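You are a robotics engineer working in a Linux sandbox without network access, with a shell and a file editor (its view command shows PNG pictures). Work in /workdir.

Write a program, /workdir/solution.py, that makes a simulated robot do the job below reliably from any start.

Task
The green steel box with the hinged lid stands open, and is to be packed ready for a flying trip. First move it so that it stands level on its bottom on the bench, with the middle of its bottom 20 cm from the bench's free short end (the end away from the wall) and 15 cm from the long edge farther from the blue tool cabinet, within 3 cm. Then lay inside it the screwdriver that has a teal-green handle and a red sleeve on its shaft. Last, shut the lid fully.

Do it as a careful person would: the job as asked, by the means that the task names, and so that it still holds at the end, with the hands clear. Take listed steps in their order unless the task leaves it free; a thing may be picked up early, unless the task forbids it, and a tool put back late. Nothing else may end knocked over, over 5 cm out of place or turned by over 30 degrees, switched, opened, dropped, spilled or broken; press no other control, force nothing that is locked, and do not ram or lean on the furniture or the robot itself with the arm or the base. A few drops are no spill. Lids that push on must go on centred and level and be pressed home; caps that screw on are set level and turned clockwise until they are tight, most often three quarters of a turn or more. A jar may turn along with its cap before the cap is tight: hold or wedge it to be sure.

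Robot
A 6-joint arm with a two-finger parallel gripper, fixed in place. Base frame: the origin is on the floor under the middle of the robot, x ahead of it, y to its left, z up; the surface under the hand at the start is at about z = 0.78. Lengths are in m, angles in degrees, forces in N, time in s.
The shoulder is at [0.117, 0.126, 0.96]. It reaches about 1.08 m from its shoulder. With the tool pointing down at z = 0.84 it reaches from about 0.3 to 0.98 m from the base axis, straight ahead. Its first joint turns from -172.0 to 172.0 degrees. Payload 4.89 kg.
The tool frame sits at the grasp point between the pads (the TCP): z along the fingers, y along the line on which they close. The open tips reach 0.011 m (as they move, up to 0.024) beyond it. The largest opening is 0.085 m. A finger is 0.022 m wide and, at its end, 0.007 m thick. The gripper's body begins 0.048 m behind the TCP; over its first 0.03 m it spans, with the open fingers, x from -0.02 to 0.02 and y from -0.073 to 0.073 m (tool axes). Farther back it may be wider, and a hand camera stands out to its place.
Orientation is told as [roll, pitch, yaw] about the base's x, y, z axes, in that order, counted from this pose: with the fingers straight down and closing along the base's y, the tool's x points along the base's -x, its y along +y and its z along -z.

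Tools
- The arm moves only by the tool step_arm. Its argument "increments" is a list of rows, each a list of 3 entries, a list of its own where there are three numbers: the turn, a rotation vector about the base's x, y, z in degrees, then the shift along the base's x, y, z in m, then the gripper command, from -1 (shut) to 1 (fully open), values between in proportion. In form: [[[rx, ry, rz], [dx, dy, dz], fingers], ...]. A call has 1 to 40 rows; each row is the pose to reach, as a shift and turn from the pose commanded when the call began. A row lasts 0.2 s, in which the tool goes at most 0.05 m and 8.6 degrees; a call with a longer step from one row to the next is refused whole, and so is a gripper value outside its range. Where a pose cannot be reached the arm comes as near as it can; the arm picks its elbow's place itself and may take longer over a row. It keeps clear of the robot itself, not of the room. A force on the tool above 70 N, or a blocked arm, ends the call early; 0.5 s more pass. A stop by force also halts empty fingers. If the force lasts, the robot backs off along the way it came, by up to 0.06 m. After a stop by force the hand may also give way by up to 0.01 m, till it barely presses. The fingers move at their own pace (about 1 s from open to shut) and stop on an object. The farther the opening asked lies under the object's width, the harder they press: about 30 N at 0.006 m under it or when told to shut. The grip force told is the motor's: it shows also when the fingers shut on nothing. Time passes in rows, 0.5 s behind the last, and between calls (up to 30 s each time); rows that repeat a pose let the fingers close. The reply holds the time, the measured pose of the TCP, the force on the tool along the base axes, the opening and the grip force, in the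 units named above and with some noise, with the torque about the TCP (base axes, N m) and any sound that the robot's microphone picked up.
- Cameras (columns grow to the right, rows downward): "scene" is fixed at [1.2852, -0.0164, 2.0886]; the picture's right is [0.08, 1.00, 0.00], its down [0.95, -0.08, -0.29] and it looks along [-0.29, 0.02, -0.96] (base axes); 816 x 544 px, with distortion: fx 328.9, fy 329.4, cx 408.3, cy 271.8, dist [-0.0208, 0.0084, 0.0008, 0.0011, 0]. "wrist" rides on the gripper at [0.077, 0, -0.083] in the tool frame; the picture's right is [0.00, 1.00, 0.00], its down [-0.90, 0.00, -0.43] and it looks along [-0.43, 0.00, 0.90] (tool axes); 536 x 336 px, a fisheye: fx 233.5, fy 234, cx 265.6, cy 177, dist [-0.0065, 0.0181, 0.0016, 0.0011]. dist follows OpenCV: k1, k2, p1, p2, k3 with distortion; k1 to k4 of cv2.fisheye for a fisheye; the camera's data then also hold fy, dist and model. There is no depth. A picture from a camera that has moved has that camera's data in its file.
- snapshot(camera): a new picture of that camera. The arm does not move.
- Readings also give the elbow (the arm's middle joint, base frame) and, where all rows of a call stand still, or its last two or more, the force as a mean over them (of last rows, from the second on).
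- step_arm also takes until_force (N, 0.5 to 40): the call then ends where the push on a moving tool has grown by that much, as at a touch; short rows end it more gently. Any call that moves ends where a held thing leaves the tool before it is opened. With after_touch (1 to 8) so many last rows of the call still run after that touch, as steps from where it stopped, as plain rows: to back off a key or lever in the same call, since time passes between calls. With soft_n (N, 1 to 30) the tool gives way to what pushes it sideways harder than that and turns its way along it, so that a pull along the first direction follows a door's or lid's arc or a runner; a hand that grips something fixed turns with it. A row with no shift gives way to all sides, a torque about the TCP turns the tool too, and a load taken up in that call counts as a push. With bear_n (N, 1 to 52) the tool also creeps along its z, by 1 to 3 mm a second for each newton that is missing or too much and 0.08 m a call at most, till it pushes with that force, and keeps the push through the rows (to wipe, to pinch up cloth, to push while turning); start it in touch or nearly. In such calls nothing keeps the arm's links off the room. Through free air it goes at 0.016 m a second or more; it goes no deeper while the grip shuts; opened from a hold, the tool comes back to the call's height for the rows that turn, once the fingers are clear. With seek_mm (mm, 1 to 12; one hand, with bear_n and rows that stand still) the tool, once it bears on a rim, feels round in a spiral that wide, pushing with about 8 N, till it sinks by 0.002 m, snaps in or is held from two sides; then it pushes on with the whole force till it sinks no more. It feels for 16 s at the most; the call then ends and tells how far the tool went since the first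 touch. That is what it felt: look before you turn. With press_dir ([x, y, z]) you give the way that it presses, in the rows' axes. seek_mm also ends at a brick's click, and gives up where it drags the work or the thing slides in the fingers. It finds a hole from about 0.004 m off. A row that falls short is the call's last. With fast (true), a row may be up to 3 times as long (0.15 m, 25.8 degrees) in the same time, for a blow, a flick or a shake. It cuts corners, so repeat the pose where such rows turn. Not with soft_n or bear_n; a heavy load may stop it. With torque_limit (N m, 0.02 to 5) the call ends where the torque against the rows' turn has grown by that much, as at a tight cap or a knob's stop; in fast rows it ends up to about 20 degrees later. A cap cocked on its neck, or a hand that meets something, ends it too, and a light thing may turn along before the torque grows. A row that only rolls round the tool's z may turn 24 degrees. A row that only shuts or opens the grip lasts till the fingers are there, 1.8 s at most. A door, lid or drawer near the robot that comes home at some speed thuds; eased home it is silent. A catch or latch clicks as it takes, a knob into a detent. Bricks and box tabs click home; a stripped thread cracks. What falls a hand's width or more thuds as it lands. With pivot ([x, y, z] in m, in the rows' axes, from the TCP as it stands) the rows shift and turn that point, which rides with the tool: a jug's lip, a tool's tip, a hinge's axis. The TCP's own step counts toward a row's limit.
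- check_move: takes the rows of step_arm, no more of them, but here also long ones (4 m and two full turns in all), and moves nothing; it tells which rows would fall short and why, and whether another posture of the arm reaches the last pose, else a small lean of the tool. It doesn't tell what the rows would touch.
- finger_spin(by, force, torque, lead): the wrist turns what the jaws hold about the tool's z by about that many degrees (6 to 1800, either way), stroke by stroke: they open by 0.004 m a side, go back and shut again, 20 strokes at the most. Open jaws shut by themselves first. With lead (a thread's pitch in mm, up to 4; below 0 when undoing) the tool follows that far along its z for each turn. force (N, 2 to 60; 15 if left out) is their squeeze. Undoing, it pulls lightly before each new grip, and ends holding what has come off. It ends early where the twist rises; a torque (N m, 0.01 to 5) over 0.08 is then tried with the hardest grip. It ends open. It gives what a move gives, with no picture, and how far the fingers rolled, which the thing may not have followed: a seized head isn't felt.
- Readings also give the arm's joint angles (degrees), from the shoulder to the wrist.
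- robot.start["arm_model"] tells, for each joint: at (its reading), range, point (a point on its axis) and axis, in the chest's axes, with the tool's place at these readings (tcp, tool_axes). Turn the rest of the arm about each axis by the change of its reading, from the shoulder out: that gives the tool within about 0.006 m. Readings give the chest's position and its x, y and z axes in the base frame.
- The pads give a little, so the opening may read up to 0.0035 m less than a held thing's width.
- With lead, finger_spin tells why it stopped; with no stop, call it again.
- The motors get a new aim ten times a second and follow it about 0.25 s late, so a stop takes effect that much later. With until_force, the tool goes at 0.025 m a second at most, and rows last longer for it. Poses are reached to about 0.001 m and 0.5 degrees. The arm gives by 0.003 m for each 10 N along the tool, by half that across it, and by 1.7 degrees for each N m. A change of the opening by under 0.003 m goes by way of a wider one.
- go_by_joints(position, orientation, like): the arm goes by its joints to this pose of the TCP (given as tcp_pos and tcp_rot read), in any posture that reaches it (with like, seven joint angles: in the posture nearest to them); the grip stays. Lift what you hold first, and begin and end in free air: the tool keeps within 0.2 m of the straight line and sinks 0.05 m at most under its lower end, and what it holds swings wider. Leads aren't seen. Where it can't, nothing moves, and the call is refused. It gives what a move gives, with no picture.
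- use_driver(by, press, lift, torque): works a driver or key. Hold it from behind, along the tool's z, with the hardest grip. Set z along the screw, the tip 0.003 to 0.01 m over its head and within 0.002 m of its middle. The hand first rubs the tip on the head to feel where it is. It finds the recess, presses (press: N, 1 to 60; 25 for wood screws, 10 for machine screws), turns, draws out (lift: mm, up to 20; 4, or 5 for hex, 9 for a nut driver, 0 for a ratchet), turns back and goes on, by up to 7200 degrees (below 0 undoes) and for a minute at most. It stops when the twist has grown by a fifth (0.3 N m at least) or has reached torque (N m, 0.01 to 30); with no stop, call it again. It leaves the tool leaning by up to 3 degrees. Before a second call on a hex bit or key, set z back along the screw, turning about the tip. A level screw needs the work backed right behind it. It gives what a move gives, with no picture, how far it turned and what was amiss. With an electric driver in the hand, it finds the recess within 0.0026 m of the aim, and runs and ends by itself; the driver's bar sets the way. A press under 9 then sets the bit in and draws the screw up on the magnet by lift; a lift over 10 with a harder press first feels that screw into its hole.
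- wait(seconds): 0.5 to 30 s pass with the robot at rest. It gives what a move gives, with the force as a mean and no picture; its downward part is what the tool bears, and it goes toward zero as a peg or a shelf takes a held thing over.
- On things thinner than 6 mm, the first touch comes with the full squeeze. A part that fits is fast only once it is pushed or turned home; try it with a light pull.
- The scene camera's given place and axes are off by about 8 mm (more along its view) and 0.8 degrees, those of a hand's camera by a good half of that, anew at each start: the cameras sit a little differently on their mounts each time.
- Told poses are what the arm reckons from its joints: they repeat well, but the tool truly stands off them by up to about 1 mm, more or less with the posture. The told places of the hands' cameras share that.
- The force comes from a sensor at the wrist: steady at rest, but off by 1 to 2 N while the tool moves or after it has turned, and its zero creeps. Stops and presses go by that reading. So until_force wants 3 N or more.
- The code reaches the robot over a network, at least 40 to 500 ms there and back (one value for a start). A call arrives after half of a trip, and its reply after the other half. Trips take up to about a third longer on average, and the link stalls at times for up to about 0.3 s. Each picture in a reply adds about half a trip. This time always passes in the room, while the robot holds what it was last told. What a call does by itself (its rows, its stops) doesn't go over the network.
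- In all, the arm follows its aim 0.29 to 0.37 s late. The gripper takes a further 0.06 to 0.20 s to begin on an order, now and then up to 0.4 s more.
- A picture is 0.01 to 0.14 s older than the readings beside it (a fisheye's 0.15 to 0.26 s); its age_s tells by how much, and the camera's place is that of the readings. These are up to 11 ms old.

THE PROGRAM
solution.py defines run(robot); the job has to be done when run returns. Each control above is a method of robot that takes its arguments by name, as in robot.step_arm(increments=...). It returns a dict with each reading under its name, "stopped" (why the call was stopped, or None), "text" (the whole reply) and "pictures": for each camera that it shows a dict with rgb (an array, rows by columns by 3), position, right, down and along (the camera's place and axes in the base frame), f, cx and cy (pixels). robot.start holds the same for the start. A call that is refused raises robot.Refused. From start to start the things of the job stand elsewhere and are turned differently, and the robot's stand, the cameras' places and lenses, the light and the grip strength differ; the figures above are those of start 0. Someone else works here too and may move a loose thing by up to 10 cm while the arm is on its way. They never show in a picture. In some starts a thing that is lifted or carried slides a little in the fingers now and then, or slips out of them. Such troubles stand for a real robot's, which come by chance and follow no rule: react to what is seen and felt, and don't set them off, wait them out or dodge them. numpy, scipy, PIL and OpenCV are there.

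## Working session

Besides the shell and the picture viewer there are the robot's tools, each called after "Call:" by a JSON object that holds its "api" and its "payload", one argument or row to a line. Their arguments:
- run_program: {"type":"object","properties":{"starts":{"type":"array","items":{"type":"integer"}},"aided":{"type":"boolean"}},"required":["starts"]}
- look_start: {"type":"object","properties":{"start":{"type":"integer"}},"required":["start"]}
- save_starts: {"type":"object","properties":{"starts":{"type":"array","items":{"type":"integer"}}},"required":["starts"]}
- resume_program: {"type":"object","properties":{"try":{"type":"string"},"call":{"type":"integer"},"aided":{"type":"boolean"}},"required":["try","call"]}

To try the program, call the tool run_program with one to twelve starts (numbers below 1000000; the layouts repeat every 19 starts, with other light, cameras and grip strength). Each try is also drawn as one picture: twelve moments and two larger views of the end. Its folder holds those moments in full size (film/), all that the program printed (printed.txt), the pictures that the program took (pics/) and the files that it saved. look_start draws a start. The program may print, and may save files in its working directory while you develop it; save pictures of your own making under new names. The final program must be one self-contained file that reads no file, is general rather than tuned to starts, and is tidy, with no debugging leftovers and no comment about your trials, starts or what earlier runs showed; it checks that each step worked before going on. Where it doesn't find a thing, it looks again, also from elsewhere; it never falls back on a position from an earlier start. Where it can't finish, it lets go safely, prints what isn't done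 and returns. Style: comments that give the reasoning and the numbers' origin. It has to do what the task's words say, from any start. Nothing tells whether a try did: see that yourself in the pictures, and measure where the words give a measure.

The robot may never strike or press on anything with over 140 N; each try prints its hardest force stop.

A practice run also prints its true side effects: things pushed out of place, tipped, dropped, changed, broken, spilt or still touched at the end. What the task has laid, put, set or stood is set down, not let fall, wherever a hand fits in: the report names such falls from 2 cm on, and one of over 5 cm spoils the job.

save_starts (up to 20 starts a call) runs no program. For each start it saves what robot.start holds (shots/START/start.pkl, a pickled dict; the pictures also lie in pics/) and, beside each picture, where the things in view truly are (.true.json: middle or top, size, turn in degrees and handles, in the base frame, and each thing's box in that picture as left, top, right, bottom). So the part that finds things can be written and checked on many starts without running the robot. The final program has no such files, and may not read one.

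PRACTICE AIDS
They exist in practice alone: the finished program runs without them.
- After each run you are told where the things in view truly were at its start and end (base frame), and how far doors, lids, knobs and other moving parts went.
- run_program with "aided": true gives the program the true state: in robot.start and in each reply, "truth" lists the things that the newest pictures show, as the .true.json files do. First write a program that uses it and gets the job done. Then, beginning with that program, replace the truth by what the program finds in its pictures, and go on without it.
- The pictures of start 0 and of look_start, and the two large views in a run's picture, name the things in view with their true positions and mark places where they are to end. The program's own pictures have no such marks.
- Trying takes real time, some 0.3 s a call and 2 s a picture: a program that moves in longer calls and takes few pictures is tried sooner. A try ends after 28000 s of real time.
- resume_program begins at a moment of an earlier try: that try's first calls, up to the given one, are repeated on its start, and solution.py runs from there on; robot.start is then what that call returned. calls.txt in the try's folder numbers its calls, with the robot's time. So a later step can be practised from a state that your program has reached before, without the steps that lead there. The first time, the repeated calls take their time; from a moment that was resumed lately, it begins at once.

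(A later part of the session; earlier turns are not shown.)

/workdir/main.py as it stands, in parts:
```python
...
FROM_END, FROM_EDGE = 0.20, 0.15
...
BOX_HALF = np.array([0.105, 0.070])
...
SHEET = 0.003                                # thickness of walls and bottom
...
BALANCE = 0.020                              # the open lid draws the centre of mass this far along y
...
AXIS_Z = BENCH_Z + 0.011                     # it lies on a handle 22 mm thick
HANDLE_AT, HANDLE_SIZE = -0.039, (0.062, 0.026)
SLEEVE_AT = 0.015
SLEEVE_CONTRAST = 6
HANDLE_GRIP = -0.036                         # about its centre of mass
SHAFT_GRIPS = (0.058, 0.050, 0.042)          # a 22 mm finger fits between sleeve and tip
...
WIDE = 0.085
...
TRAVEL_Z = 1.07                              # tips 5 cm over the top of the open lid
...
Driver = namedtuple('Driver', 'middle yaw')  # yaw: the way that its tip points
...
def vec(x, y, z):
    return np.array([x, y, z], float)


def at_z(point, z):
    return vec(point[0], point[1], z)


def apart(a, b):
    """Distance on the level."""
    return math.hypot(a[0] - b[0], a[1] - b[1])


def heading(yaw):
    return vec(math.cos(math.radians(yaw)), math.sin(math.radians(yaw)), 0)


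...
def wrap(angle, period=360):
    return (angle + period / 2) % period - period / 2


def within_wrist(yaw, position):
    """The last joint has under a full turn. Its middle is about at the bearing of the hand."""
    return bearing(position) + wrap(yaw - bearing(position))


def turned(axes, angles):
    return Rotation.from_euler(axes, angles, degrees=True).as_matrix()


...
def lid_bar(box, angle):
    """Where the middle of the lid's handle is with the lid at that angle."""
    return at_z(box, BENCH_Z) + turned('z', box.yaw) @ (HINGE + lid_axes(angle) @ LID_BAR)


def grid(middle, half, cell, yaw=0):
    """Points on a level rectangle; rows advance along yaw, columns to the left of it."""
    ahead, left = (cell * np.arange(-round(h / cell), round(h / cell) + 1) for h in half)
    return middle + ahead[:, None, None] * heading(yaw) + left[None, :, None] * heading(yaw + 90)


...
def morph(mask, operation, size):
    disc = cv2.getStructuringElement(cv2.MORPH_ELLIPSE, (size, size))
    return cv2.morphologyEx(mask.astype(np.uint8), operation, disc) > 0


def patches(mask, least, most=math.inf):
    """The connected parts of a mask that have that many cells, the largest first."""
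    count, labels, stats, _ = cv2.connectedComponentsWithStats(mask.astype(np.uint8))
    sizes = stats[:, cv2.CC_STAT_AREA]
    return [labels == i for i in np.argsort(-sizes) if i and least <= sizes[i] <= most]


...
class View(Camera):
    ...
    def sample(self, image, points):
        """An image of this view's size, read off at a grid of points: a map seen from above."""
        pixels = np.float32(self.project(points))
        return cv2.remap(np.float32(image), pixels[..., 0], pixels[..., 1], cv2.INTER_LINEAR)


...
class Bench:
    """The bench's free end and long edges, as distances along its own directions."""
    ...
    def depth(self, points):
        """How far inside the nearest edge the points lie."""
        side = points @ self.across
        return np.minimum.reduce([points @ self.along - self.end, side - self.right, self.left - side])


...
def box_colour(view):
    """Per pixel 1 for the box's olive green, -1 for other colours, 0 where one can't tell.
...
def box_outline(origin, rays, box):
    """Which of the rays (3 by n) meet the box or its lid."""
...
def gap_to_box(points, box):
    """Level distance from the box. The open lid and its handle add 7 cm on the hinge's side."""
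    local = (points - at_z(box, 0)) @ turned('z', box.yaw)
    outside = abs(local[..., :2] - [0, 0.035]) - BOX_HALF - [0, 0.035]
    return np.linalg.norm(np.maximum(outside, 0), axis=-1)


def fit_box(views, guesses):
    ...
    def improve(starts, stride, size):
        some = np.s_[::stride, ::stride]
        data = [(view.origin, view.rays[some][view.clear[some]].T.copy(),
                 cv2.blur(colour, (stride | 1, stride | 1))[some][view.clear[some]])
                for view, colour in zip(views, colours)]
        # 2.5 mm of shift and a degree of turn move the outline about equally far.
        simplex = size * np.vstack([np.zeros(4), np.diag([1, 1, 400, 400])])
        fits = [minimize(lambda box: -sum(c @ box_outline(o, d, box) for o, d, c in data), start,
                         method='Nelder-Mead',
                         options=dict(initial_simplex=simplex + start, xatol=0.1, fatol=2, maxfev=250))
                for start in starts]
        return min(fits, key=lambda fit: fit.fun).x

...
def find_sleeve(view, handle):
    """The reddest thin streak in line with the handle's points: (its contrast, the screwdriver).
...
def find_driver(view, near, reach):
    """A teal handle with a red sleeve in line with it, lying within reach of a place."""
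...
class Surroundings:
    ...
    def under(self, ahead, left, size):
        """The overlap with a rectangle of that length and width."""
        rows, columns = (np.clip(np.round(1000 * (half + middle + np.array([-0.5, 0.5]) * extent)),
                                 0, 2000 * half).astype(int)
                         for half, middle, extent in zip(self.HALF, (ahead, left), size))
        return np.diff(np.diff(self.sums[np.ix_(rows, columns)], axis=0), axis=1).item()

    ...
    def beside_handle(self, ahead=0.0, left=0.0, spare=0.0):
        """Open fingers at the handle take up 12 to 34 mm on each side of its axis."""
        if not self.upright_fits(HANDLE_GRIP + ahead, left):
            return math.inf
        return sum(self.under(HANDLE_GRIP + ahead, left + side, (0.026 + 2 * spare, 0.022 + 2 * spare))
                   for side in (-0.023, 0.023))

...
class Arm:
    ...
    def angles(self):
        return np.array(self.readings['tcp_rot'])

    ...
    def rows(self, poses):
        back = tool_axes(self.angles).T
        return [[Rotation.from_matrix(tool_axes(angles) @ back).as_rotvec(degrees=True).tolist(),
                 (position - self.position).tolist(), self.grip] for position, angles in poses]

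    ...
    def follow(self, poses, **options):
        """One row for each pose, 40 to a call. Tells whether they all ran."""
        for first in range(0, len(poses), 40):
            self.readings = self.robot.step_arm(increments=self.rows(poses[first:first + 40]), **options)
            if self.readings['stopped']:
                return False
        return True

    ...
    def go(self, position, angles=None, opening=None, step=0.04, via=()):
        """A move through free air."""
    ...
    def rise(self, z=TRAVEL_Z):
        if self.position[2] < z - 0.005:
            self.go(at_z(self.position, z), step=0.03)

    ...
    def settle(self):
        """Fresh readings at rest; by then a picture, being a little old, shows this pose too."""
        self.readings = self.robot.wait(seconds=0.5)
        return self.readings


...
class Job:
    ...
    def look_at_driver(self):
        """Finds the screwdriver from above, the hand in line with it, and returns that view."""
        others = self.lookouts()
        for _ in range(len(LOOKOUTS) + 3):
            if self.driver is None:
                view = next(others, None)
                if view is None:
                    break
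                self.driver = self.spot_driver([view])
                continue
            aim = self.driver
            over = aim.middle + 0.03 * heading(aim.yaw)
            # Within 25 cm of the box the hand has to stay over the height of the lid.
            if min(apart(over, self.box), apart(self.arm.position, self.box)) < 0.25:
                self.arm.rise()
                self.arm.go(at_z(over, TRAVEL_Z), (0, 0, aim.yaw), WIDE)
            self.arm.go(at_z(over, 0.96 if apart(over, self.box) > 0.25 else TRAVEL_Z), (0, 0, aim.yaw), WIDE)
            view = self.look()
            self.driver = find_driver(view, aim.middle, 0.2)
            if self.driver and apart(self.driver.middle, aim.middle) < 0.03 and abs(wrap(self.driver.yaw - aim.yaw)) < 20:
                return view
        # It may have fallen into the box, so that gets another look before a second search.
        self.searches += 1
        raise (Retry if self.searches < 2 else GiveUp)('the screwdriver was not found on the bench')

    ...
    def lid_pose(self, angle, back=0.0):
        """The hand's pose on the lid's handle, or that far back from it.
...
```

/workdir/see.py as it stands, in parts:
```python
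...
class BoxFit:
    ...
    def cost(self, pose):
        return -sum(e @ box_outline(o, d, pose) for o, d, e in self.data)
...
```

```bash
cd /workdir && sed -n 800,1160p main.py
```

```text
        self.searches += 1
        raise (Retry if self.searches < 2 else GiveUp)('the screwdriver was not found on the bench')

    # ---- moving the box ----

    def leave_box(self):
        """Opens the fingers at the box's wall and goes straight up, past the lid."""
        self.arm.fingers(0.045)
        self.arm.rise()

    def set_box_down(self, empty):
        """Lowers the box until the hand bears no more than it did when empty, and lets go."""
        arm = self.arm
        # A turn of the wrist shifts the sensor's zero; it is true again after a move by touch.
        arm.feel(at_z(arm.position, WALL_GRIP_Z + 0.002), force=8, step=0.002)
        # The sagging far end touches first, so the last of the way goes in small steps, by weight.
        for _ in range(12):
            if arm.settle()['force'][2] > empty - 0.7 or arm.position[2] < WALL_GRIP_Z - 0.010:
                break
            arm.follow([(arm.position - vec(0, 0, 0.0015), arm.angles)])
        self.box_spot = arm.position
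        self.leave_box()

    def move_box(self):
        """Carries the box by the end wall that is nearer to the robot."""
        arm = self.arm
        side = -1 if heading(self.box.yaw) @ at_z(self.box, 0) > 0 else 1

        def wall(middle, yaw, z):
            return at_z(middle, z) + turned('z', yaw) @ vec(side * (BOX_HALF[0] - SHEET / 2), BALANCE, 0)

        # Turned like this the fingers straddle the wall and the camera is away from the lid.
        above = wall(self.box, self.box.yaw, TRAVEL_Z), (0, 0, self.box.yaw + 90)
        if not arm.reaches((above[0] + vec(0.01, 0, 0), above[1])):    # with 1 cm in hand
            return self.pull_box(side)
        arm.go(*above, 0.047)
        self.let_go = self.leave_box
        for z in (RIM_Z + 0.045, WALL_GRIP_Z):
            if not arm.feel(wall(self.box, self.box.yaw, z), (0, 0, self.box.yaw + 90)):
                raise Retry("the hand met something on its way to the box's wall")
            _, self.box = self.check_box()
        empty = arm.readings['force'][2]
        arm.fingers(0)
        self.let_go = lambda: self.set_box_down(empty)
        # 2 cm clears the bench with the far end sagging, and is no fall to speak of.
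        carry_z = WALL_GRIP_Z + 0.02
        arm.go(at_z(arm.position, carry_z), step=0.005)
        if empty - arm.settle()['force'][2] < 2:
            raise Retry('the box did not come up with the hand')
        # Across into the lane that leads to the goal, along it, and round about its own middle.
        yaw, last_yaw = (within_wrist(box.yaw + 90, box) - 90 for box in (self.box, self.goal))
        lane = at_z(self.goal, 0) + (at_z(self.box, 0) - at_z(self.goal, 0)) @ self.bench.along * self.bench.along
        for middle in (lane, self.goal):
            arm.go(wall(middle, yaw, carry_z), step=0.015)
        turn = np.linspace(yaw, last_yaw, math.ceil(abs(last_yaw - yaw) / 5) + 2)[1:]
        if not arm.follow([(wall(self.goal, yaw, carry_z), (0, 0, yaw + 90)) for yaw in turn]):
            raise Retry('the box did not turn with the hand')
        self.free_hand()
        self.box, self.box_spot = self.goal._replace(lid=self.box.lid), at_z(self.goal, RIM_Z)

    def pull_box(self, side):
        """Draws a box that is out of reach nearer: leaning, shut fingers hook its near wall."""
        arm, box = self.arm, self.box
        inward = -side * heading(box.yaw)
        hook = at_z(box, 0) - (BOX_HALF[0] - 0.036) * inward
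        above, over, inside = (at_z(hook - 0.10 * inward, TRAVEL_Z), at_z(hook, RIM_Z + 0.055),
                               at_z(hook, RIM_Z - 0.007))
        # Leaning more reaches farther; past 45 degrees the fingers would ride up over the wall.
        for lean in (30, 38, 45):
            angles = (0, -lean, bearing(inward))
            if arm.reaches((above, angles), (over, angles), (inside, angles)):
                break
        else:
            raise GiveUp("the box is out of the arm's reach")
        arm.go(above, angles, 0)
        self.let_go = self.unhook
        for position in (over, inside):
            if not arm.feel(position):
                raise Retry('the hand met something on its way into the box')
            if position is over:
                self.check_box()
        # Towards the goal, which also draws it away from the bench's edge. Sliding takes under
        # 10 N; much more means that it has caught on something.
        pull = 0.14 * heading(bearing(at_z(self.goal, 0) - at_z(box, 0)))
        if not arm.feel(arm.position + pull, force=20):
            raise Retry('the box would not slide')
        self.box_spot = at_z(box, RIM_Z) + 0.8 * pull

    def unhook(self):
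        lean = tool_axes(self.arm.angles)[:, 2]
        self.arm.go(self.arm.position + 0.02 * at_z(lean, 0))
        self.arm.rise()

    # ---- packing the screwdriver ----

    def draw_back(self):
        """Takes the hand back along its fingers, to over the height of the box's rim."""
        arm = self.arm
        lean = tool_axes(arm.angles)[:, 2]
        arm.go(arm.position + lean * max(RIM_Z + 0.07 - arm.position[2], 0) / lean[2], step=0.03)

    def leave_driver(self):
        """Opens just enough to clear the screwdriver, not so far as to push its neighbours."""
        self.arm.fingers(self.arm.opening + 0.010)
        self.draw_back()

    def grip_driver(self, grip):
        """Comes down and grips the screwdriver. Tells whether that worked."""
        arm = self.arm
        width, least = (0.022, 0.015) if grip.at == HANDLE_GRIP else (0.0035, 0.001)
        # Upright, tips that pass the axis by 9 mm stay 2 mm over the bench. Leaning, the lower
        # finger comes down to it at 4 mm, and only if it is opened less.
        depth, opening = (0.004, width + 0.010) if grip.lean else (0.009, width + 0.015)

        def pose(back):
            angles = (grip.lean, 0, self.driver.yaw)
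            axis = self.driver.middle + grip.at * heading(self.driver.yaw)
            return axis - (TIP_REACH - depth + back) * tool_axes(angles)[:, 2], angles

        position, angles = pose(0.10)
        arm.go(at_z(position, arm.position[2]), angles, opening)
        self.let_go = self.draw_back
        for back, step in ((0.045, 0.005), (0.0, 0.003)):
            if back and grip.lean:
                arm.feel(position)
            arm.feel(*pose(back), step=step)
            short = arm.position[2] - pose(back)[0][2]
            before, seen = self.driver, find_driver(self.look(), self.driver.middle, 0.12)
            # At the grip itself the fingers may hide it, or put it in the dark.
            self.driver = seen or before
            if ((back and not seen) or apart(self.driver.middle, before.middle) > 0.008
                    or abs(wrap(self.driver.yaw - before.yaw)) > 6):
                print('The screwdriver is no longer where it was.')
                return False
            if short > depth / 2:
                print('The hand came down on something beside the screwdriver.')
                self.felt += [arm.position + side * (opening / 2 + 0.006) * heading(before.yaw + 90)
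                              for side in (-1, 1)]
                return False
        arm.fingers(0)
        self.let_go = self.leave_driver
        if least < arm.settle()['opening'] < width + 0.006:
            return True
        print('The fingers did not close on the screwdriver.')
        return False

    def pick_driver(self):
        """Grips the screwdriver for carrying, and returns that grip.

        Held by the handle it stays level. Where its neighbours leave no room for fingers there,
        it is first drawn out by its shaft, and only if that can't be done carried by the shaft.
        """
        arm, slides = self.arm, 0
        for _ in range(8):
            view = self.look_at_driver()
            room = Surroundings(view, self.driver, self.bench, self.box, self.felt)
            grip, shift = Grip(HANDLE_GRIP, 0), None
            # Up to 60 mm2 is the blur of outlines; up to twice that a finger only brushes a thing.
            if room.beside_handle() > 60:
                slide, overlap = room.best_slide()
                if room.beside_handle() > 120:
                    grip = room.shaft_grip()
                if grip.lean or (slides < 3 and overlap < min(120, room.beside_handle() - 40)):
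                    grip, shift = room.shaft_grip(), slide
            if self.grip_driver(grip):
                if shift is None and not grip.lean:
                    return grip
                if shift is not None:
                    slides += 1
                    start = arm.position
                    arm.feel(start + shift, force=8)
                    self.driver = self.driver._replace(middle=self.driver.middle + arm.position - start)
            self.free_hand()
        raise GiveUp('the screwdriver could not be picked up')

    def lay_down(self, floor):
        """Lowers the held screwdriver until something bears it. Tells whether that is the floor."""
        arm, lying = self.arm, floor + TIP_REACH + 0.002
        if arm.position[2] > lying + 0.015:
            arm.feel(at_z(arm.position, lying + 0.015))
        for _ in range(2):
            arm.feel(at_z(arm.position, lying - 0.005), force=4, step=0.002)
            if arm.position[2] < lying + 0.008:
                return True
        return False

    def pack_driver(self):
        """Carries the screwdriver to the box, low over the bench, and lays it on the bottom."""
        arm = self.arm
        between = (at_z(self.box, 1.12) + at_z(self.driver.middle if self.driver else self.box, 1.12)) / 2
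        arm.go(between + vec(0.03, 0, 0), DOWN, WIDE)
        overview = self.look()
        pictured = self.driver = self.spot_driver([overview]) or self.driver
        grip = self.pick_driver()
        held = arm.opening
        # 3 cm clears tools that lie flat. Held by the shaft, the handle hangs up to 4 cm lower.
        droop = 0.0 if grip.at == HANDLE_GRIP else 0.04
        low_z = arm.position[2] + 0.03 + droop
        high_z = RIM_Z + TIP_REACH + 0.012 + droop

        def pose(front, z):
            """Lengthwise in the middle of the box, or that far out over its front wall."""
            yaw = wrap(self.box.yaw, 180)
            return at_z(self.box, z) + grip.at * heading(yaw) - front * heading(self.box.yaw + 90), (0, 0, yaw)

        def check_held():
            if arm.settle()['opening'] < held / 2:
                raise Retry('the screwdriver slipped out of the fingers')

        def put_down():
            """Outside the box, so that the box can be seen to first."""
            if arm.settle()['opening'] > held / 2:
                if gap_to_box(arm.position, self.box) < 0.03:
                    arm.rise(high_z)
                    arm.go(*pose(gate, arm.position[2]))
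                self.lay_down(BENCH_Z)
                self.driver = Driver(at_z(arm.position, AXIS_Z) - grip.at * heading(arm.angles[2]), arm.angles[2])
            self.leave_driver()

        # It stops short of the box by half the hand's width, for a last look before it goes in.
        gate = BOX_HALF[1] + 0.075
        start, end = (np.r_[(p + (HANDLE_GRIP - grip.at) * heading(a[2]))[:2], within_wrist(a[2], p)]
                      for p, a in ((arm.position, arm.angles), pose(gate, 0)))
        corner = plan_route(overview, pictured or self.driver, self.bench, self.box, start, end)
        self.let_go = put_down
        arm.go(at_z(arm.position, low_z), step=0.005)
        check_held()
        if corner is None:
            arm.rise(TRAVEL_Z + droop)
            arm.go(*pose(gate, TRAVEL_Z + droop), step=0.02)
            arm.feel(*pose(gate, low_z))
        else:
            arm.go(at_z(corner, low_z) + (grip.at - HANDLE_GRIP) * heading(corner[2]), step=0.02)
            arm.go(*pose(gate, low_z), step=0.02)
        _, self.box = self.check_box()
        check_held()
        # Over the rim and half way down in one move: only here could it fall far.
        arm.go(*pose(0, high_z - 0.042), step=0.025, via=[pose(gate, high_z), pose(0, high_z)])
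        if not self.lay_down(BENCH_Z + SHEET):
            raise Retry("the screwdriver did not reach the box's bottom")
        self.let_go = self.leave_driver

    # ---- swinging the lid ----

    def lid_pose(self, angle, back=0.0):
        """The hand's pose on the lid's handle, or that far back from it.

        It leans 45 degrees from the lid's normal towards the free edge, so that over the whole
        swing it stays within 60 degrees of upright. The bar lies 8 mm inside the fingertips.
        """
        yaw = wrap(self.box.yaw, 180)              # the camera on the robot's side
        angles = ((45 - angle) * (heading(yaw) @ heading(self.box.yaw)), 0, yaw)
        behind = TIP_REACH - 0.0085 + back
        return lid_bar(self.box, angle) - behind * tool_axes(angles)[:, 2], angles

    def leave_lid(self):
        arm = self.arm
        arm.fingers(0.022)
        arm.go(arm.position - 0.07 * tool_axes(arm.angles)[:, 2], step=0.02)
        arm.rise(1.10)

    def swing_lid(self, top_view, target):
        """Takes the lid by its handle and leads it round the hinge, so that it never falls."""
        arm = self.arm
        position, angles = self.lid_pose(self.box.lid, 0.10)
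        arm.go(at_z(position, 1.12), angles, 0.025)
        self.let_go = self.leave_lid
        for back in (0.10, 0.035, 0.0):
            if not arm.feel(*self.lid_pose(self.box.lid, back)):
                raise Retry("the hand met something on its way to the lid's handle")
            view, _ = self.check_box()
            if back:
                # Seen from above and from here at once, hinge and handle are known best.
                self.box = fit_box([top_view, view], [self.box]) or self.box
        arm.fingers(0)
        if not 0.004 < arm.settle()['opening'] < 0.013:    # the bar is 8 mm thick
            raise Retry("the fingers did not close on the lid's handle")
        # The last 5 degrees, 1 cm at the handle, are left to touch.
        near = 5 if target == 0 else target - 5
        count = math.ceil(abs(near - self.box.lid) / 3) + 1
        swung = arm.follow([self.lid_pose(angle) for angle in np.linspace(self.box.lid, near, count + 1)[1:]])
        if not swung or arm.settle()['opening'] < 0.004:
            raise Retry("the lid's handle did not follow the hand")
        if target == 0:
            home = self.lid_pose(0)[0]
            for force in (4, 8):
                touched = not arm.feel(*self.lid_pose(-4), force=force, step=0.0008)
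                self.shut = touched and arm.position[2] < home[2] + 0.005
                if self.shut:
                    break
        self.box = self.box._replace(lid=target)

    # ---- the whole ----

    def free_hand(self):
        action, self.let_go = self.let_go, None
        if action:
            action()

    def next_step(self):
        """Looks at how things stand and does the first step still open. Tells if none is."""
        if self.goal is None:
            self.survey()
        view = self.look_at_box()
        self.placed = apart(self.box, self.goal) < (PLACED_LIMIT if self.placed else PLACING_LIMIT)
        self.shut = self.shut and self.box.lid < 15
        if self.box.lid > 85:
            self.packed = driver_in_box(view, self.box)
        facing = abs(wrap(self.box.yaw - self.goal.yaw)) < 20
        if self.placed and self.packed:
            if self.shut:
                return True
            self.swing_lid(view, 0)
        elif self.box.lid <= 85:
            self.swing_lid(view, LID_OPEN)
        elif not (self.placed and facing):
            self.move_box()
        else:
            self.pack_driver()
        self.free_hand()
        return False

    def work(self):
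        # Three steps and the last look do it; the other rounds are for putting things right.
        for _ in range(20):
            try:
                self.free_hand()
                if self.next_step():
                    return
            except (Retry, self.robot.Refused) as trouble:
                print(f'Looking again: {trouble}.')
        raise GiveUp('too many steps went wrong')

    def stand_clear(self):
        for action in (self.free_hand, self.arm.rise):
            try:
                action()
            except (Retry, self.robot.Refused) as trouble:
                print(f'While letting go: {trouble}.')


def run(robot):
    job = Job(robot)
    try:
        job.work()
        print(f'Done: the box stands {1000 * apart(job.box, job.goal):.0f} mm from its place, '
              'with the screwdriver inside and the lid shut.')
    except GiveUp as reason:
        steps = {'moving the box to its place': job.placed,
                 'laying the screwdriver in it': job.packed, 'shutting the lid': job.shut}
        print(f'Stopped, as {reason}. Not done: {", ".join(s for s in steps if not steps[s])}.')
    finally:
        job.stand_clear()
```

```bash
cd /workdir && awk 'length>100{print FILENAME":"NR": "length": "$0}' main.py; python3 -m pyflakes main.py 2>&1 | head; python3 - <<'E'
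import ast,re
s=open('main.py').read()
t=ast.parse(s)
names=set()
for n in ast.walk(t):
    if isinstance(n,(ast.FunctionDef,ast.ClassDef)): names.add(n.name)
for n in t.body:
    if isinstance(n,ast.Assign):
        for x in ast.walk(n.targets[0]):
            if isinstance(x,ast.Name): names.add(x.id)
for n in sorted(names):
    c=len(re.findall(r'\b'+n+r'\b',s))
    if c<2: print('unused',n)
E
```

```text
main.py:33: 101: BALANCE = 0.020                              # the open lid draws the centre of mass this far along y
main.py:294: 103:         return np.minimum.reduce([points @ self.along - self.end, side - self.right, self.left - side])
main.py:329: 105:     return Bench(yaws[best], end, right, -left) if lengths.min() > 0.12 and -left - right > 0.4 else None
main.py:347: 102:     side, turn = (bench.right + FROM_EDGE, 180) if on_left > on_right else (bench.left - FROM_EDGE, 0)
main.py:410: 103:                          options=dict(initial_simplex=simplex + start, xatol=0.1, fatol=2, maxfev=250))
main.py:443: 105:         return view.sample(box_colour(view), grid(lid_bar(box, 0), (0.03, 0.002), 0.002, box.yaw)).mean()
main.py:485: 106:     found = [find_sleeve(view, points[patch]) for patch in patches(teal, 3e-4 / cell**2, 26e-4 / cell**2)]
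main.py:504: 102:     plain = cv2.GaussianBlur(cv2.morphologyEx(view.rgb, cv2.MORPH_OPEN, np.ones((3, 3))), (0, 0), 1.1)
main.py:512: 111:     itself = (local < np.divide(HANDLE_SIZE, 2) + blur).all(-1) | (local < [0.11 + blur, 0.003 + blur]).all(-1)
main.py:516: 103:     return np.float32(morph(things, cv2.MORPH_ERODE, 3) & ~itself) + 0.3 * np.float32(on_bench & ~seen)
main.py:536: 107:         return self.driver.middle + ahead * heading(self.driver.yaw) + left * heading(self.driver.yaw + 90)
main.py:554: 103:         return sum(self.under(HANDLE_GRIP + ahead, left + side, (0.026 + 2 * spare, 0.022 + 2 * spare))
main.py:579: 109:                 rank = overlap + 0.2 * self.beside_handle(ahead, left, 0.008) + 200 * math.hypot(ahead, left)
main.py:611: 109:         cost[np.minimum(gap_to_box(handle, box) - 0.025, gap_to_box(shaft, box) - 0.002).min(0) < 0] = np.inf
main.py:646: 105:             self.readings = self.robot.step_arm(increments=self.rows(poses[first:first + 40]), **options)
main.py:759: 101:             self.arm.go(vec(aim[0] + 0.03 - short, aim[1], 1.12), (0, -min(70 * short, 25), 0), WIDE)
main.py:794: 110:             self.arm.go(at_z(over, 0.96 if apart(over, self.box) > 0.25 else TRAVEL_Z), (0, 0, aim.yaw), WIDE)
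main.py:797: 122:             if self.driver and apart(self.driver.middle, aim.middle) < 0.03 and abs(wrap(self.driver.yaw - aim.yaw)) < 20:
main.py:829: 105:             return at_z(middle, z) + turned('z', yaw) @ vec(side * (BOX_HALF[0] - SHEET / 2), BALANCE, 0)
main.py:851: 114:         lane = at_z(self.goal, 0) + (at_z(self.box, 0) - at_z(self.goal, 0)) @ self.bench.along * self.bench.along
main.py:971: 104:                     self.driver = self.driver._replace(middle=self.driver.middle + arm.position - start)
main.py:989: 106:         between = (at_z(self.box, 1.12) + at_z(self.driver.middle if self.driver else self.box, 1.12)) / 2
main.py:1003: 111:             return at_z(self.box, z) + grip.at * heading(yaw) - front * heading(self.box.yaw + 90), (0, 0, yaw)
main.py:1016: 114:                 self.driver = Driver(at_z(arm.position, AXIS_Z) - grip.at * heading(arm.angles[2]), arm.angles[2])
main.py:1021: 101:         start, end = (np.r_[(p + (HANDLE_GRIP - grip.at) * heading(a[2]))[:2], within_wrist(a[2], p)]
main.py:1080: 110:         swung = arm.follow([self.lid_pose(angle) for angle in np.linspace(self.box.lid, near, count + 1)[1:]])
python3.13: No module named pyflakes
unused run
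```

```bash
cd /workdir && python3 - <<'E'
s=open('main.py').read()
def rep(a,b):
    global s
    assert s.count(a)==1,(s.count(a),a)
    s=s.replace(a,b)
rep("BALANCE = 0.020                              # the open lid draws the centre of mass this far along y",
    "BALANCE = 0.020                              # the open lid puts the centre of mass at this y")
rep("SLEEVE_CONTRAST = 6\n",
    "SLEEVE_CONTRAST = 6                          # grey levels: even in glare 7, the bare bench 3\n")
rep("""        side = points @ self.across
        return np.minimum.reduce([points @ self.along - self.end, side - self.right, self.left - side])
""","""        ahead, side = points @ self.along, points @ self.across
        return np.minimum.reduce([ahead - self.end, side - self.right, self.left - side])
""")
rep("""    return Bench(yaws[best], end, right, -left) if lengths.min() > 0.12 and -left - right > 0.4 else None
""","""    if lengths.min() > 0.12 and -left - right > 0.4:
        return Bench(yaws[best], end, right, -left)
    return None
""")
rep("""    side, turn = (bench.right + FROM_EDGE, 180) if on_left > on_right else (bench.left - FROM_EDGE, 0)
""","""    if on_left > on_right:
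        side, turn = bench.right + FROM_EDGE, 180
    else:
        side, turn = bench.left - FROM_EDGE, 0
""")
rep("""        fits = [minimize(lambda box: -sum(c @ box_outline(o, d, box) for o, d, c in data), start,
                         method='Nelder-Mead',
                         options=dict(initial_simplex=simplex + start, xatol=0.1, fatol=2, maxfev=250))
                for start in starts]
""","""        limits = dict(xatol=0.1, fatol=2, maxfev=250)
        fits = [minimize(lambda box: -sum(c @ box_outline(o, d, box) for o, d, c in data), start,
                         method='Nelder-Mead', options=dict(limits, initial_simplex=simplex + start))
                for start in starts]
""".replace("method='Nelder-Mead', options=dict(limits, initial_simplex=simplex + start))","method='Nelder-Mead',\n                         options=dict(limits, initial_simplex=simplex + start))"))
rep("""        return view.sample(box_colour(view), grid(lid_bar(box, 0), (0.03, 0.002), 0.002, box.yaw)).mean()
""","""        bar = grid(lid_bar(box, 0), (0.03, 0.002), 0.002, box.yaw)
        return view.sample(box_colour(view), bar).mean()
""")
rep("""    found = [find_sleeve(view, points[patch]) for patch in patches(teal, 3e-4 / cell**2, 26e-4 / cell**2)]
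""","""    handles = patches(teal, 3e-4 / cell**2, 26e-4 / cell**2)
    found = [find_sleeve(view, points[handle]) for handle in handles]
""")
rep("""    plain = cv2.GaussianBlur(cv2.morphologyEx(view.rgb, cv2.MORPH_OPEN, np.ones((3, 3))), (0, 0), 1.1)
    slope = np.hypot(*np.gradient(plain, axis=(0, 1))).max(-1)
""","""    plain = cv2.morphologyEx(view.rgb, cv2.MORPH_OPEN, np.ones((3, 3)))
    slope = np.hypot(*np.gradient(cv2.GaussianBlur(plain, (0, 0), 1.1), axis=(0, 1))).max(-1)
""")
rep("""    itself = (local < np.divide(HANDLE_SIZE, 2) + blur).all(-1) | (local < [0.11 + blur, 0.003 + blur]).all(-1)
""","""    itself = ((local < np.divide(HANDLE_SIZE, 2) + blur).all(-1)
              | (local < [0.11 + blur, 0.003 + blur]).all(-1))    # the handle, and the shaft
""")
rep("""    return np.float32(morph(things, cv2.MORPH_ERODE, 3) & ~itself) + 0.3 * np.float32(on_bench & ~seen)
""","""    things = morph(things, cv2.MORPH_ERODE, 3) & ~itself
    return np.float32(things) + 0.3 * np.float32(on_bench & ~seen)
""")
rep("""        return self.driver.middle + ahead * heading(self.driver.yaw) + left * heading(self.driver.yaw + 90)
""","""        return self.driver.middle + turned('z', self.driver.yaw) @ vec(ahead, left, 0)
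""")
rep("""        return sum(self.under(HANDLE_GRIP + ahead, left + side, (0.026 + 2 * spare, 0.022 + 2 * spare))
                   for side in (-0.023, 0.023))
""","""        finger = 0.026 + 2 * spare, 0.022 + 2 * spare
        return sum(self.under(HANDLE_GRIP + ahead, left + side, finger) for side in (-0.023, 0.023))
""")
rep("""                rank = overlap + 0.2 * self.beside_handle(ahead, left, 0.008) + 200 * math.hypot(ahead, left)
""","""                rank = (overlap + 0.2 * self.beside_handle(ahead, left, 0.008)
                        + 200 * math.hypot(ahead, left))
""")
rep("""        cost[np.minimum(gap_to_box(handle, box) - 0.025, gap_to_box(shaft, box) - 0.002).min(0) < 0] = np.inf
""","""        barred = (gap_to_box(handle, box) < 0.025) | (gap_to_box(shaft, box) < 0.002)
        cost[barred.any(0)] = np.inf
""")
rep("""            self.readings = self.robot.step_arm(increments=self.rows(poses[first:first + 40]), **options)
""","""            rows = self.rows(poses[first:first + 40])
            self.readings = self.robot.step_arm(increments=rows, **options)
""")
rep("""            self.arm.rise()
            self.arm.go(vec(aim[0] + 0.03 - short, aim[1], 1.12), (0, -min(70 * short, 25), 0), WIDE)
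""","""            lean = min(70 * short, 25)
            self.arm.rise()
            self.arm.go(vec(aim[0] + 0.03 - short, aim[1], 1.12), (0, -lean, 0), WIDE)
""")
rep("""            self.arm.go(at_z(over, 0.96 if apart(over, self.box) > 0.25 else TRAVEL_Z), (0, 0, aim.yaw), WIDE)
""","""            height = 0.96 if apart(over, self.box) > 0.25 else TRAVEL_Z
            self.arm.go(at_z(over, height), (0, 0, aim.yaw), WIDE)
""")
rep("""            self.driver = find_driver(view, aim.middle, 0.2)
            if self.driver and apart(self.driver.middle, aim.middle) < 0.03 and abs(wrap(self.driver.yaw - aim.yaw)) < 20:
""","""            seen = self.driver = find_driver(view, aim.middle, 0.2)
            if seen and apart(seen.middle, aim.middle) < 0.03 and abs(wrap(seen.yaw - aim.yaw)) < 20:
""".replace("if seen and apart(seen.middle, aim.middle) < 0.03 and abs(wrap(seen.yaw - aim.yaw)) < 20:","if (seen and apart(seen.middle, aim.middle) < 0.03\n                    and abs(wrap(seen.yaw - aim.yaw)) < 20):"))
rep("""            return at_z(middle, z) + turned('z', yaw) @ vec(side * (BOX_HALF[0] - SHEET / 2), BALANCE, 0)
""","""            spot = vec(side * (BOX_HALF[0] - SHEET / 2), BALANCE, 0)
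            return at_z(middle, z) + turned('z', yaw) @ spot
""")
rep("""        lane = at_z(self.goal, 0) + (at_z(self.box, 0) - at_z(self.goal, 0)) @ self.bench.along * self.bench.along
""","""        beyond = (at_z(self.box, 0) - at_z(self.goal, 0)) @ self.bench.along
        lane = at_z(self.goal, 0) + beyond * self.bench.along
""")
rep("""                    self.driver = self.driver._replace(middle=self.driver.middle + arm.position - start)
""","""                    self.driver = Driver(self.driver.middle + arm.position - start, self.driver.yaw)
""")
rep("""        between = (at_z(self.box, 1.12) + at_z(self.driver.middle if self.driver else self.box, 1.12)) / 2
""","""        lies = self.driver.middle if self.driver else self.box
        between = (at_z(self.box, 1.12) + at_z(lies, 1.12)) / 2
""")
rep("""            return at_z(self.box, z) + grip.at * heading(yaw) - front * heading(self.box.yaw + 90), (0, 0, yaw)
""","""            middle = at_z(self.box, z) - front * heading(self.box.yaw + 90)
            return middle + grip.at * heading(yaw), (0, 0, yaw)
""")
rep("""                self.driver = Driver(at_z(arm.position, AXIS_Z) - grip.at * heading(arm.angles[2]), arm.angles[2])
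""","""                yaw = arm.angles[2]
                self.driver = Driver(at_z(arm.position, AXIS_Z) - grip.at * heading(yaw), yaw)
""")
rep("""        start, end = (np.r_[(p + (HANDLE_GRIP - grip.at) * heading(a[2]))[:2], within_wrist(a[2], p)]
""","""        to_handle = HANDLE_GRIP - grip.at
        start, end = (np.r_[(p + to_handle * heading(a[2]))[:2], within_wrist(a[2], p)]
""")
rep("at_z(corner, low_z) + (grip.at - HANDLE_GRIP) * heading(corner[2])","at_z(corner, low_z) - to_handle * heading(corner[2])")
rep("""        swung = arm.follow([self.lid_pose(angle) for angle in np.linspace(self.box.lid, near, count + 1)[1:]])
        if not swung or arm.settle()['opening'] < 0.004:
""","""        arc = [self.lid_pose(angle) for angle in np.linspace(self.box.lid, near, count + 1)[1:]]
        if not arm.follow(arc) or arm.settle()['opening'] < 0.004:
""")
open('main.py','w').write(s)
E
awk 'length>100{print FILENAME":"NR": "length": "$0}' main.py; python3 -c "import main" && cp main.py solution.py && cp main.py main_v5.py && diff main_v4.py main.py | wc -l
```

```text
146
```

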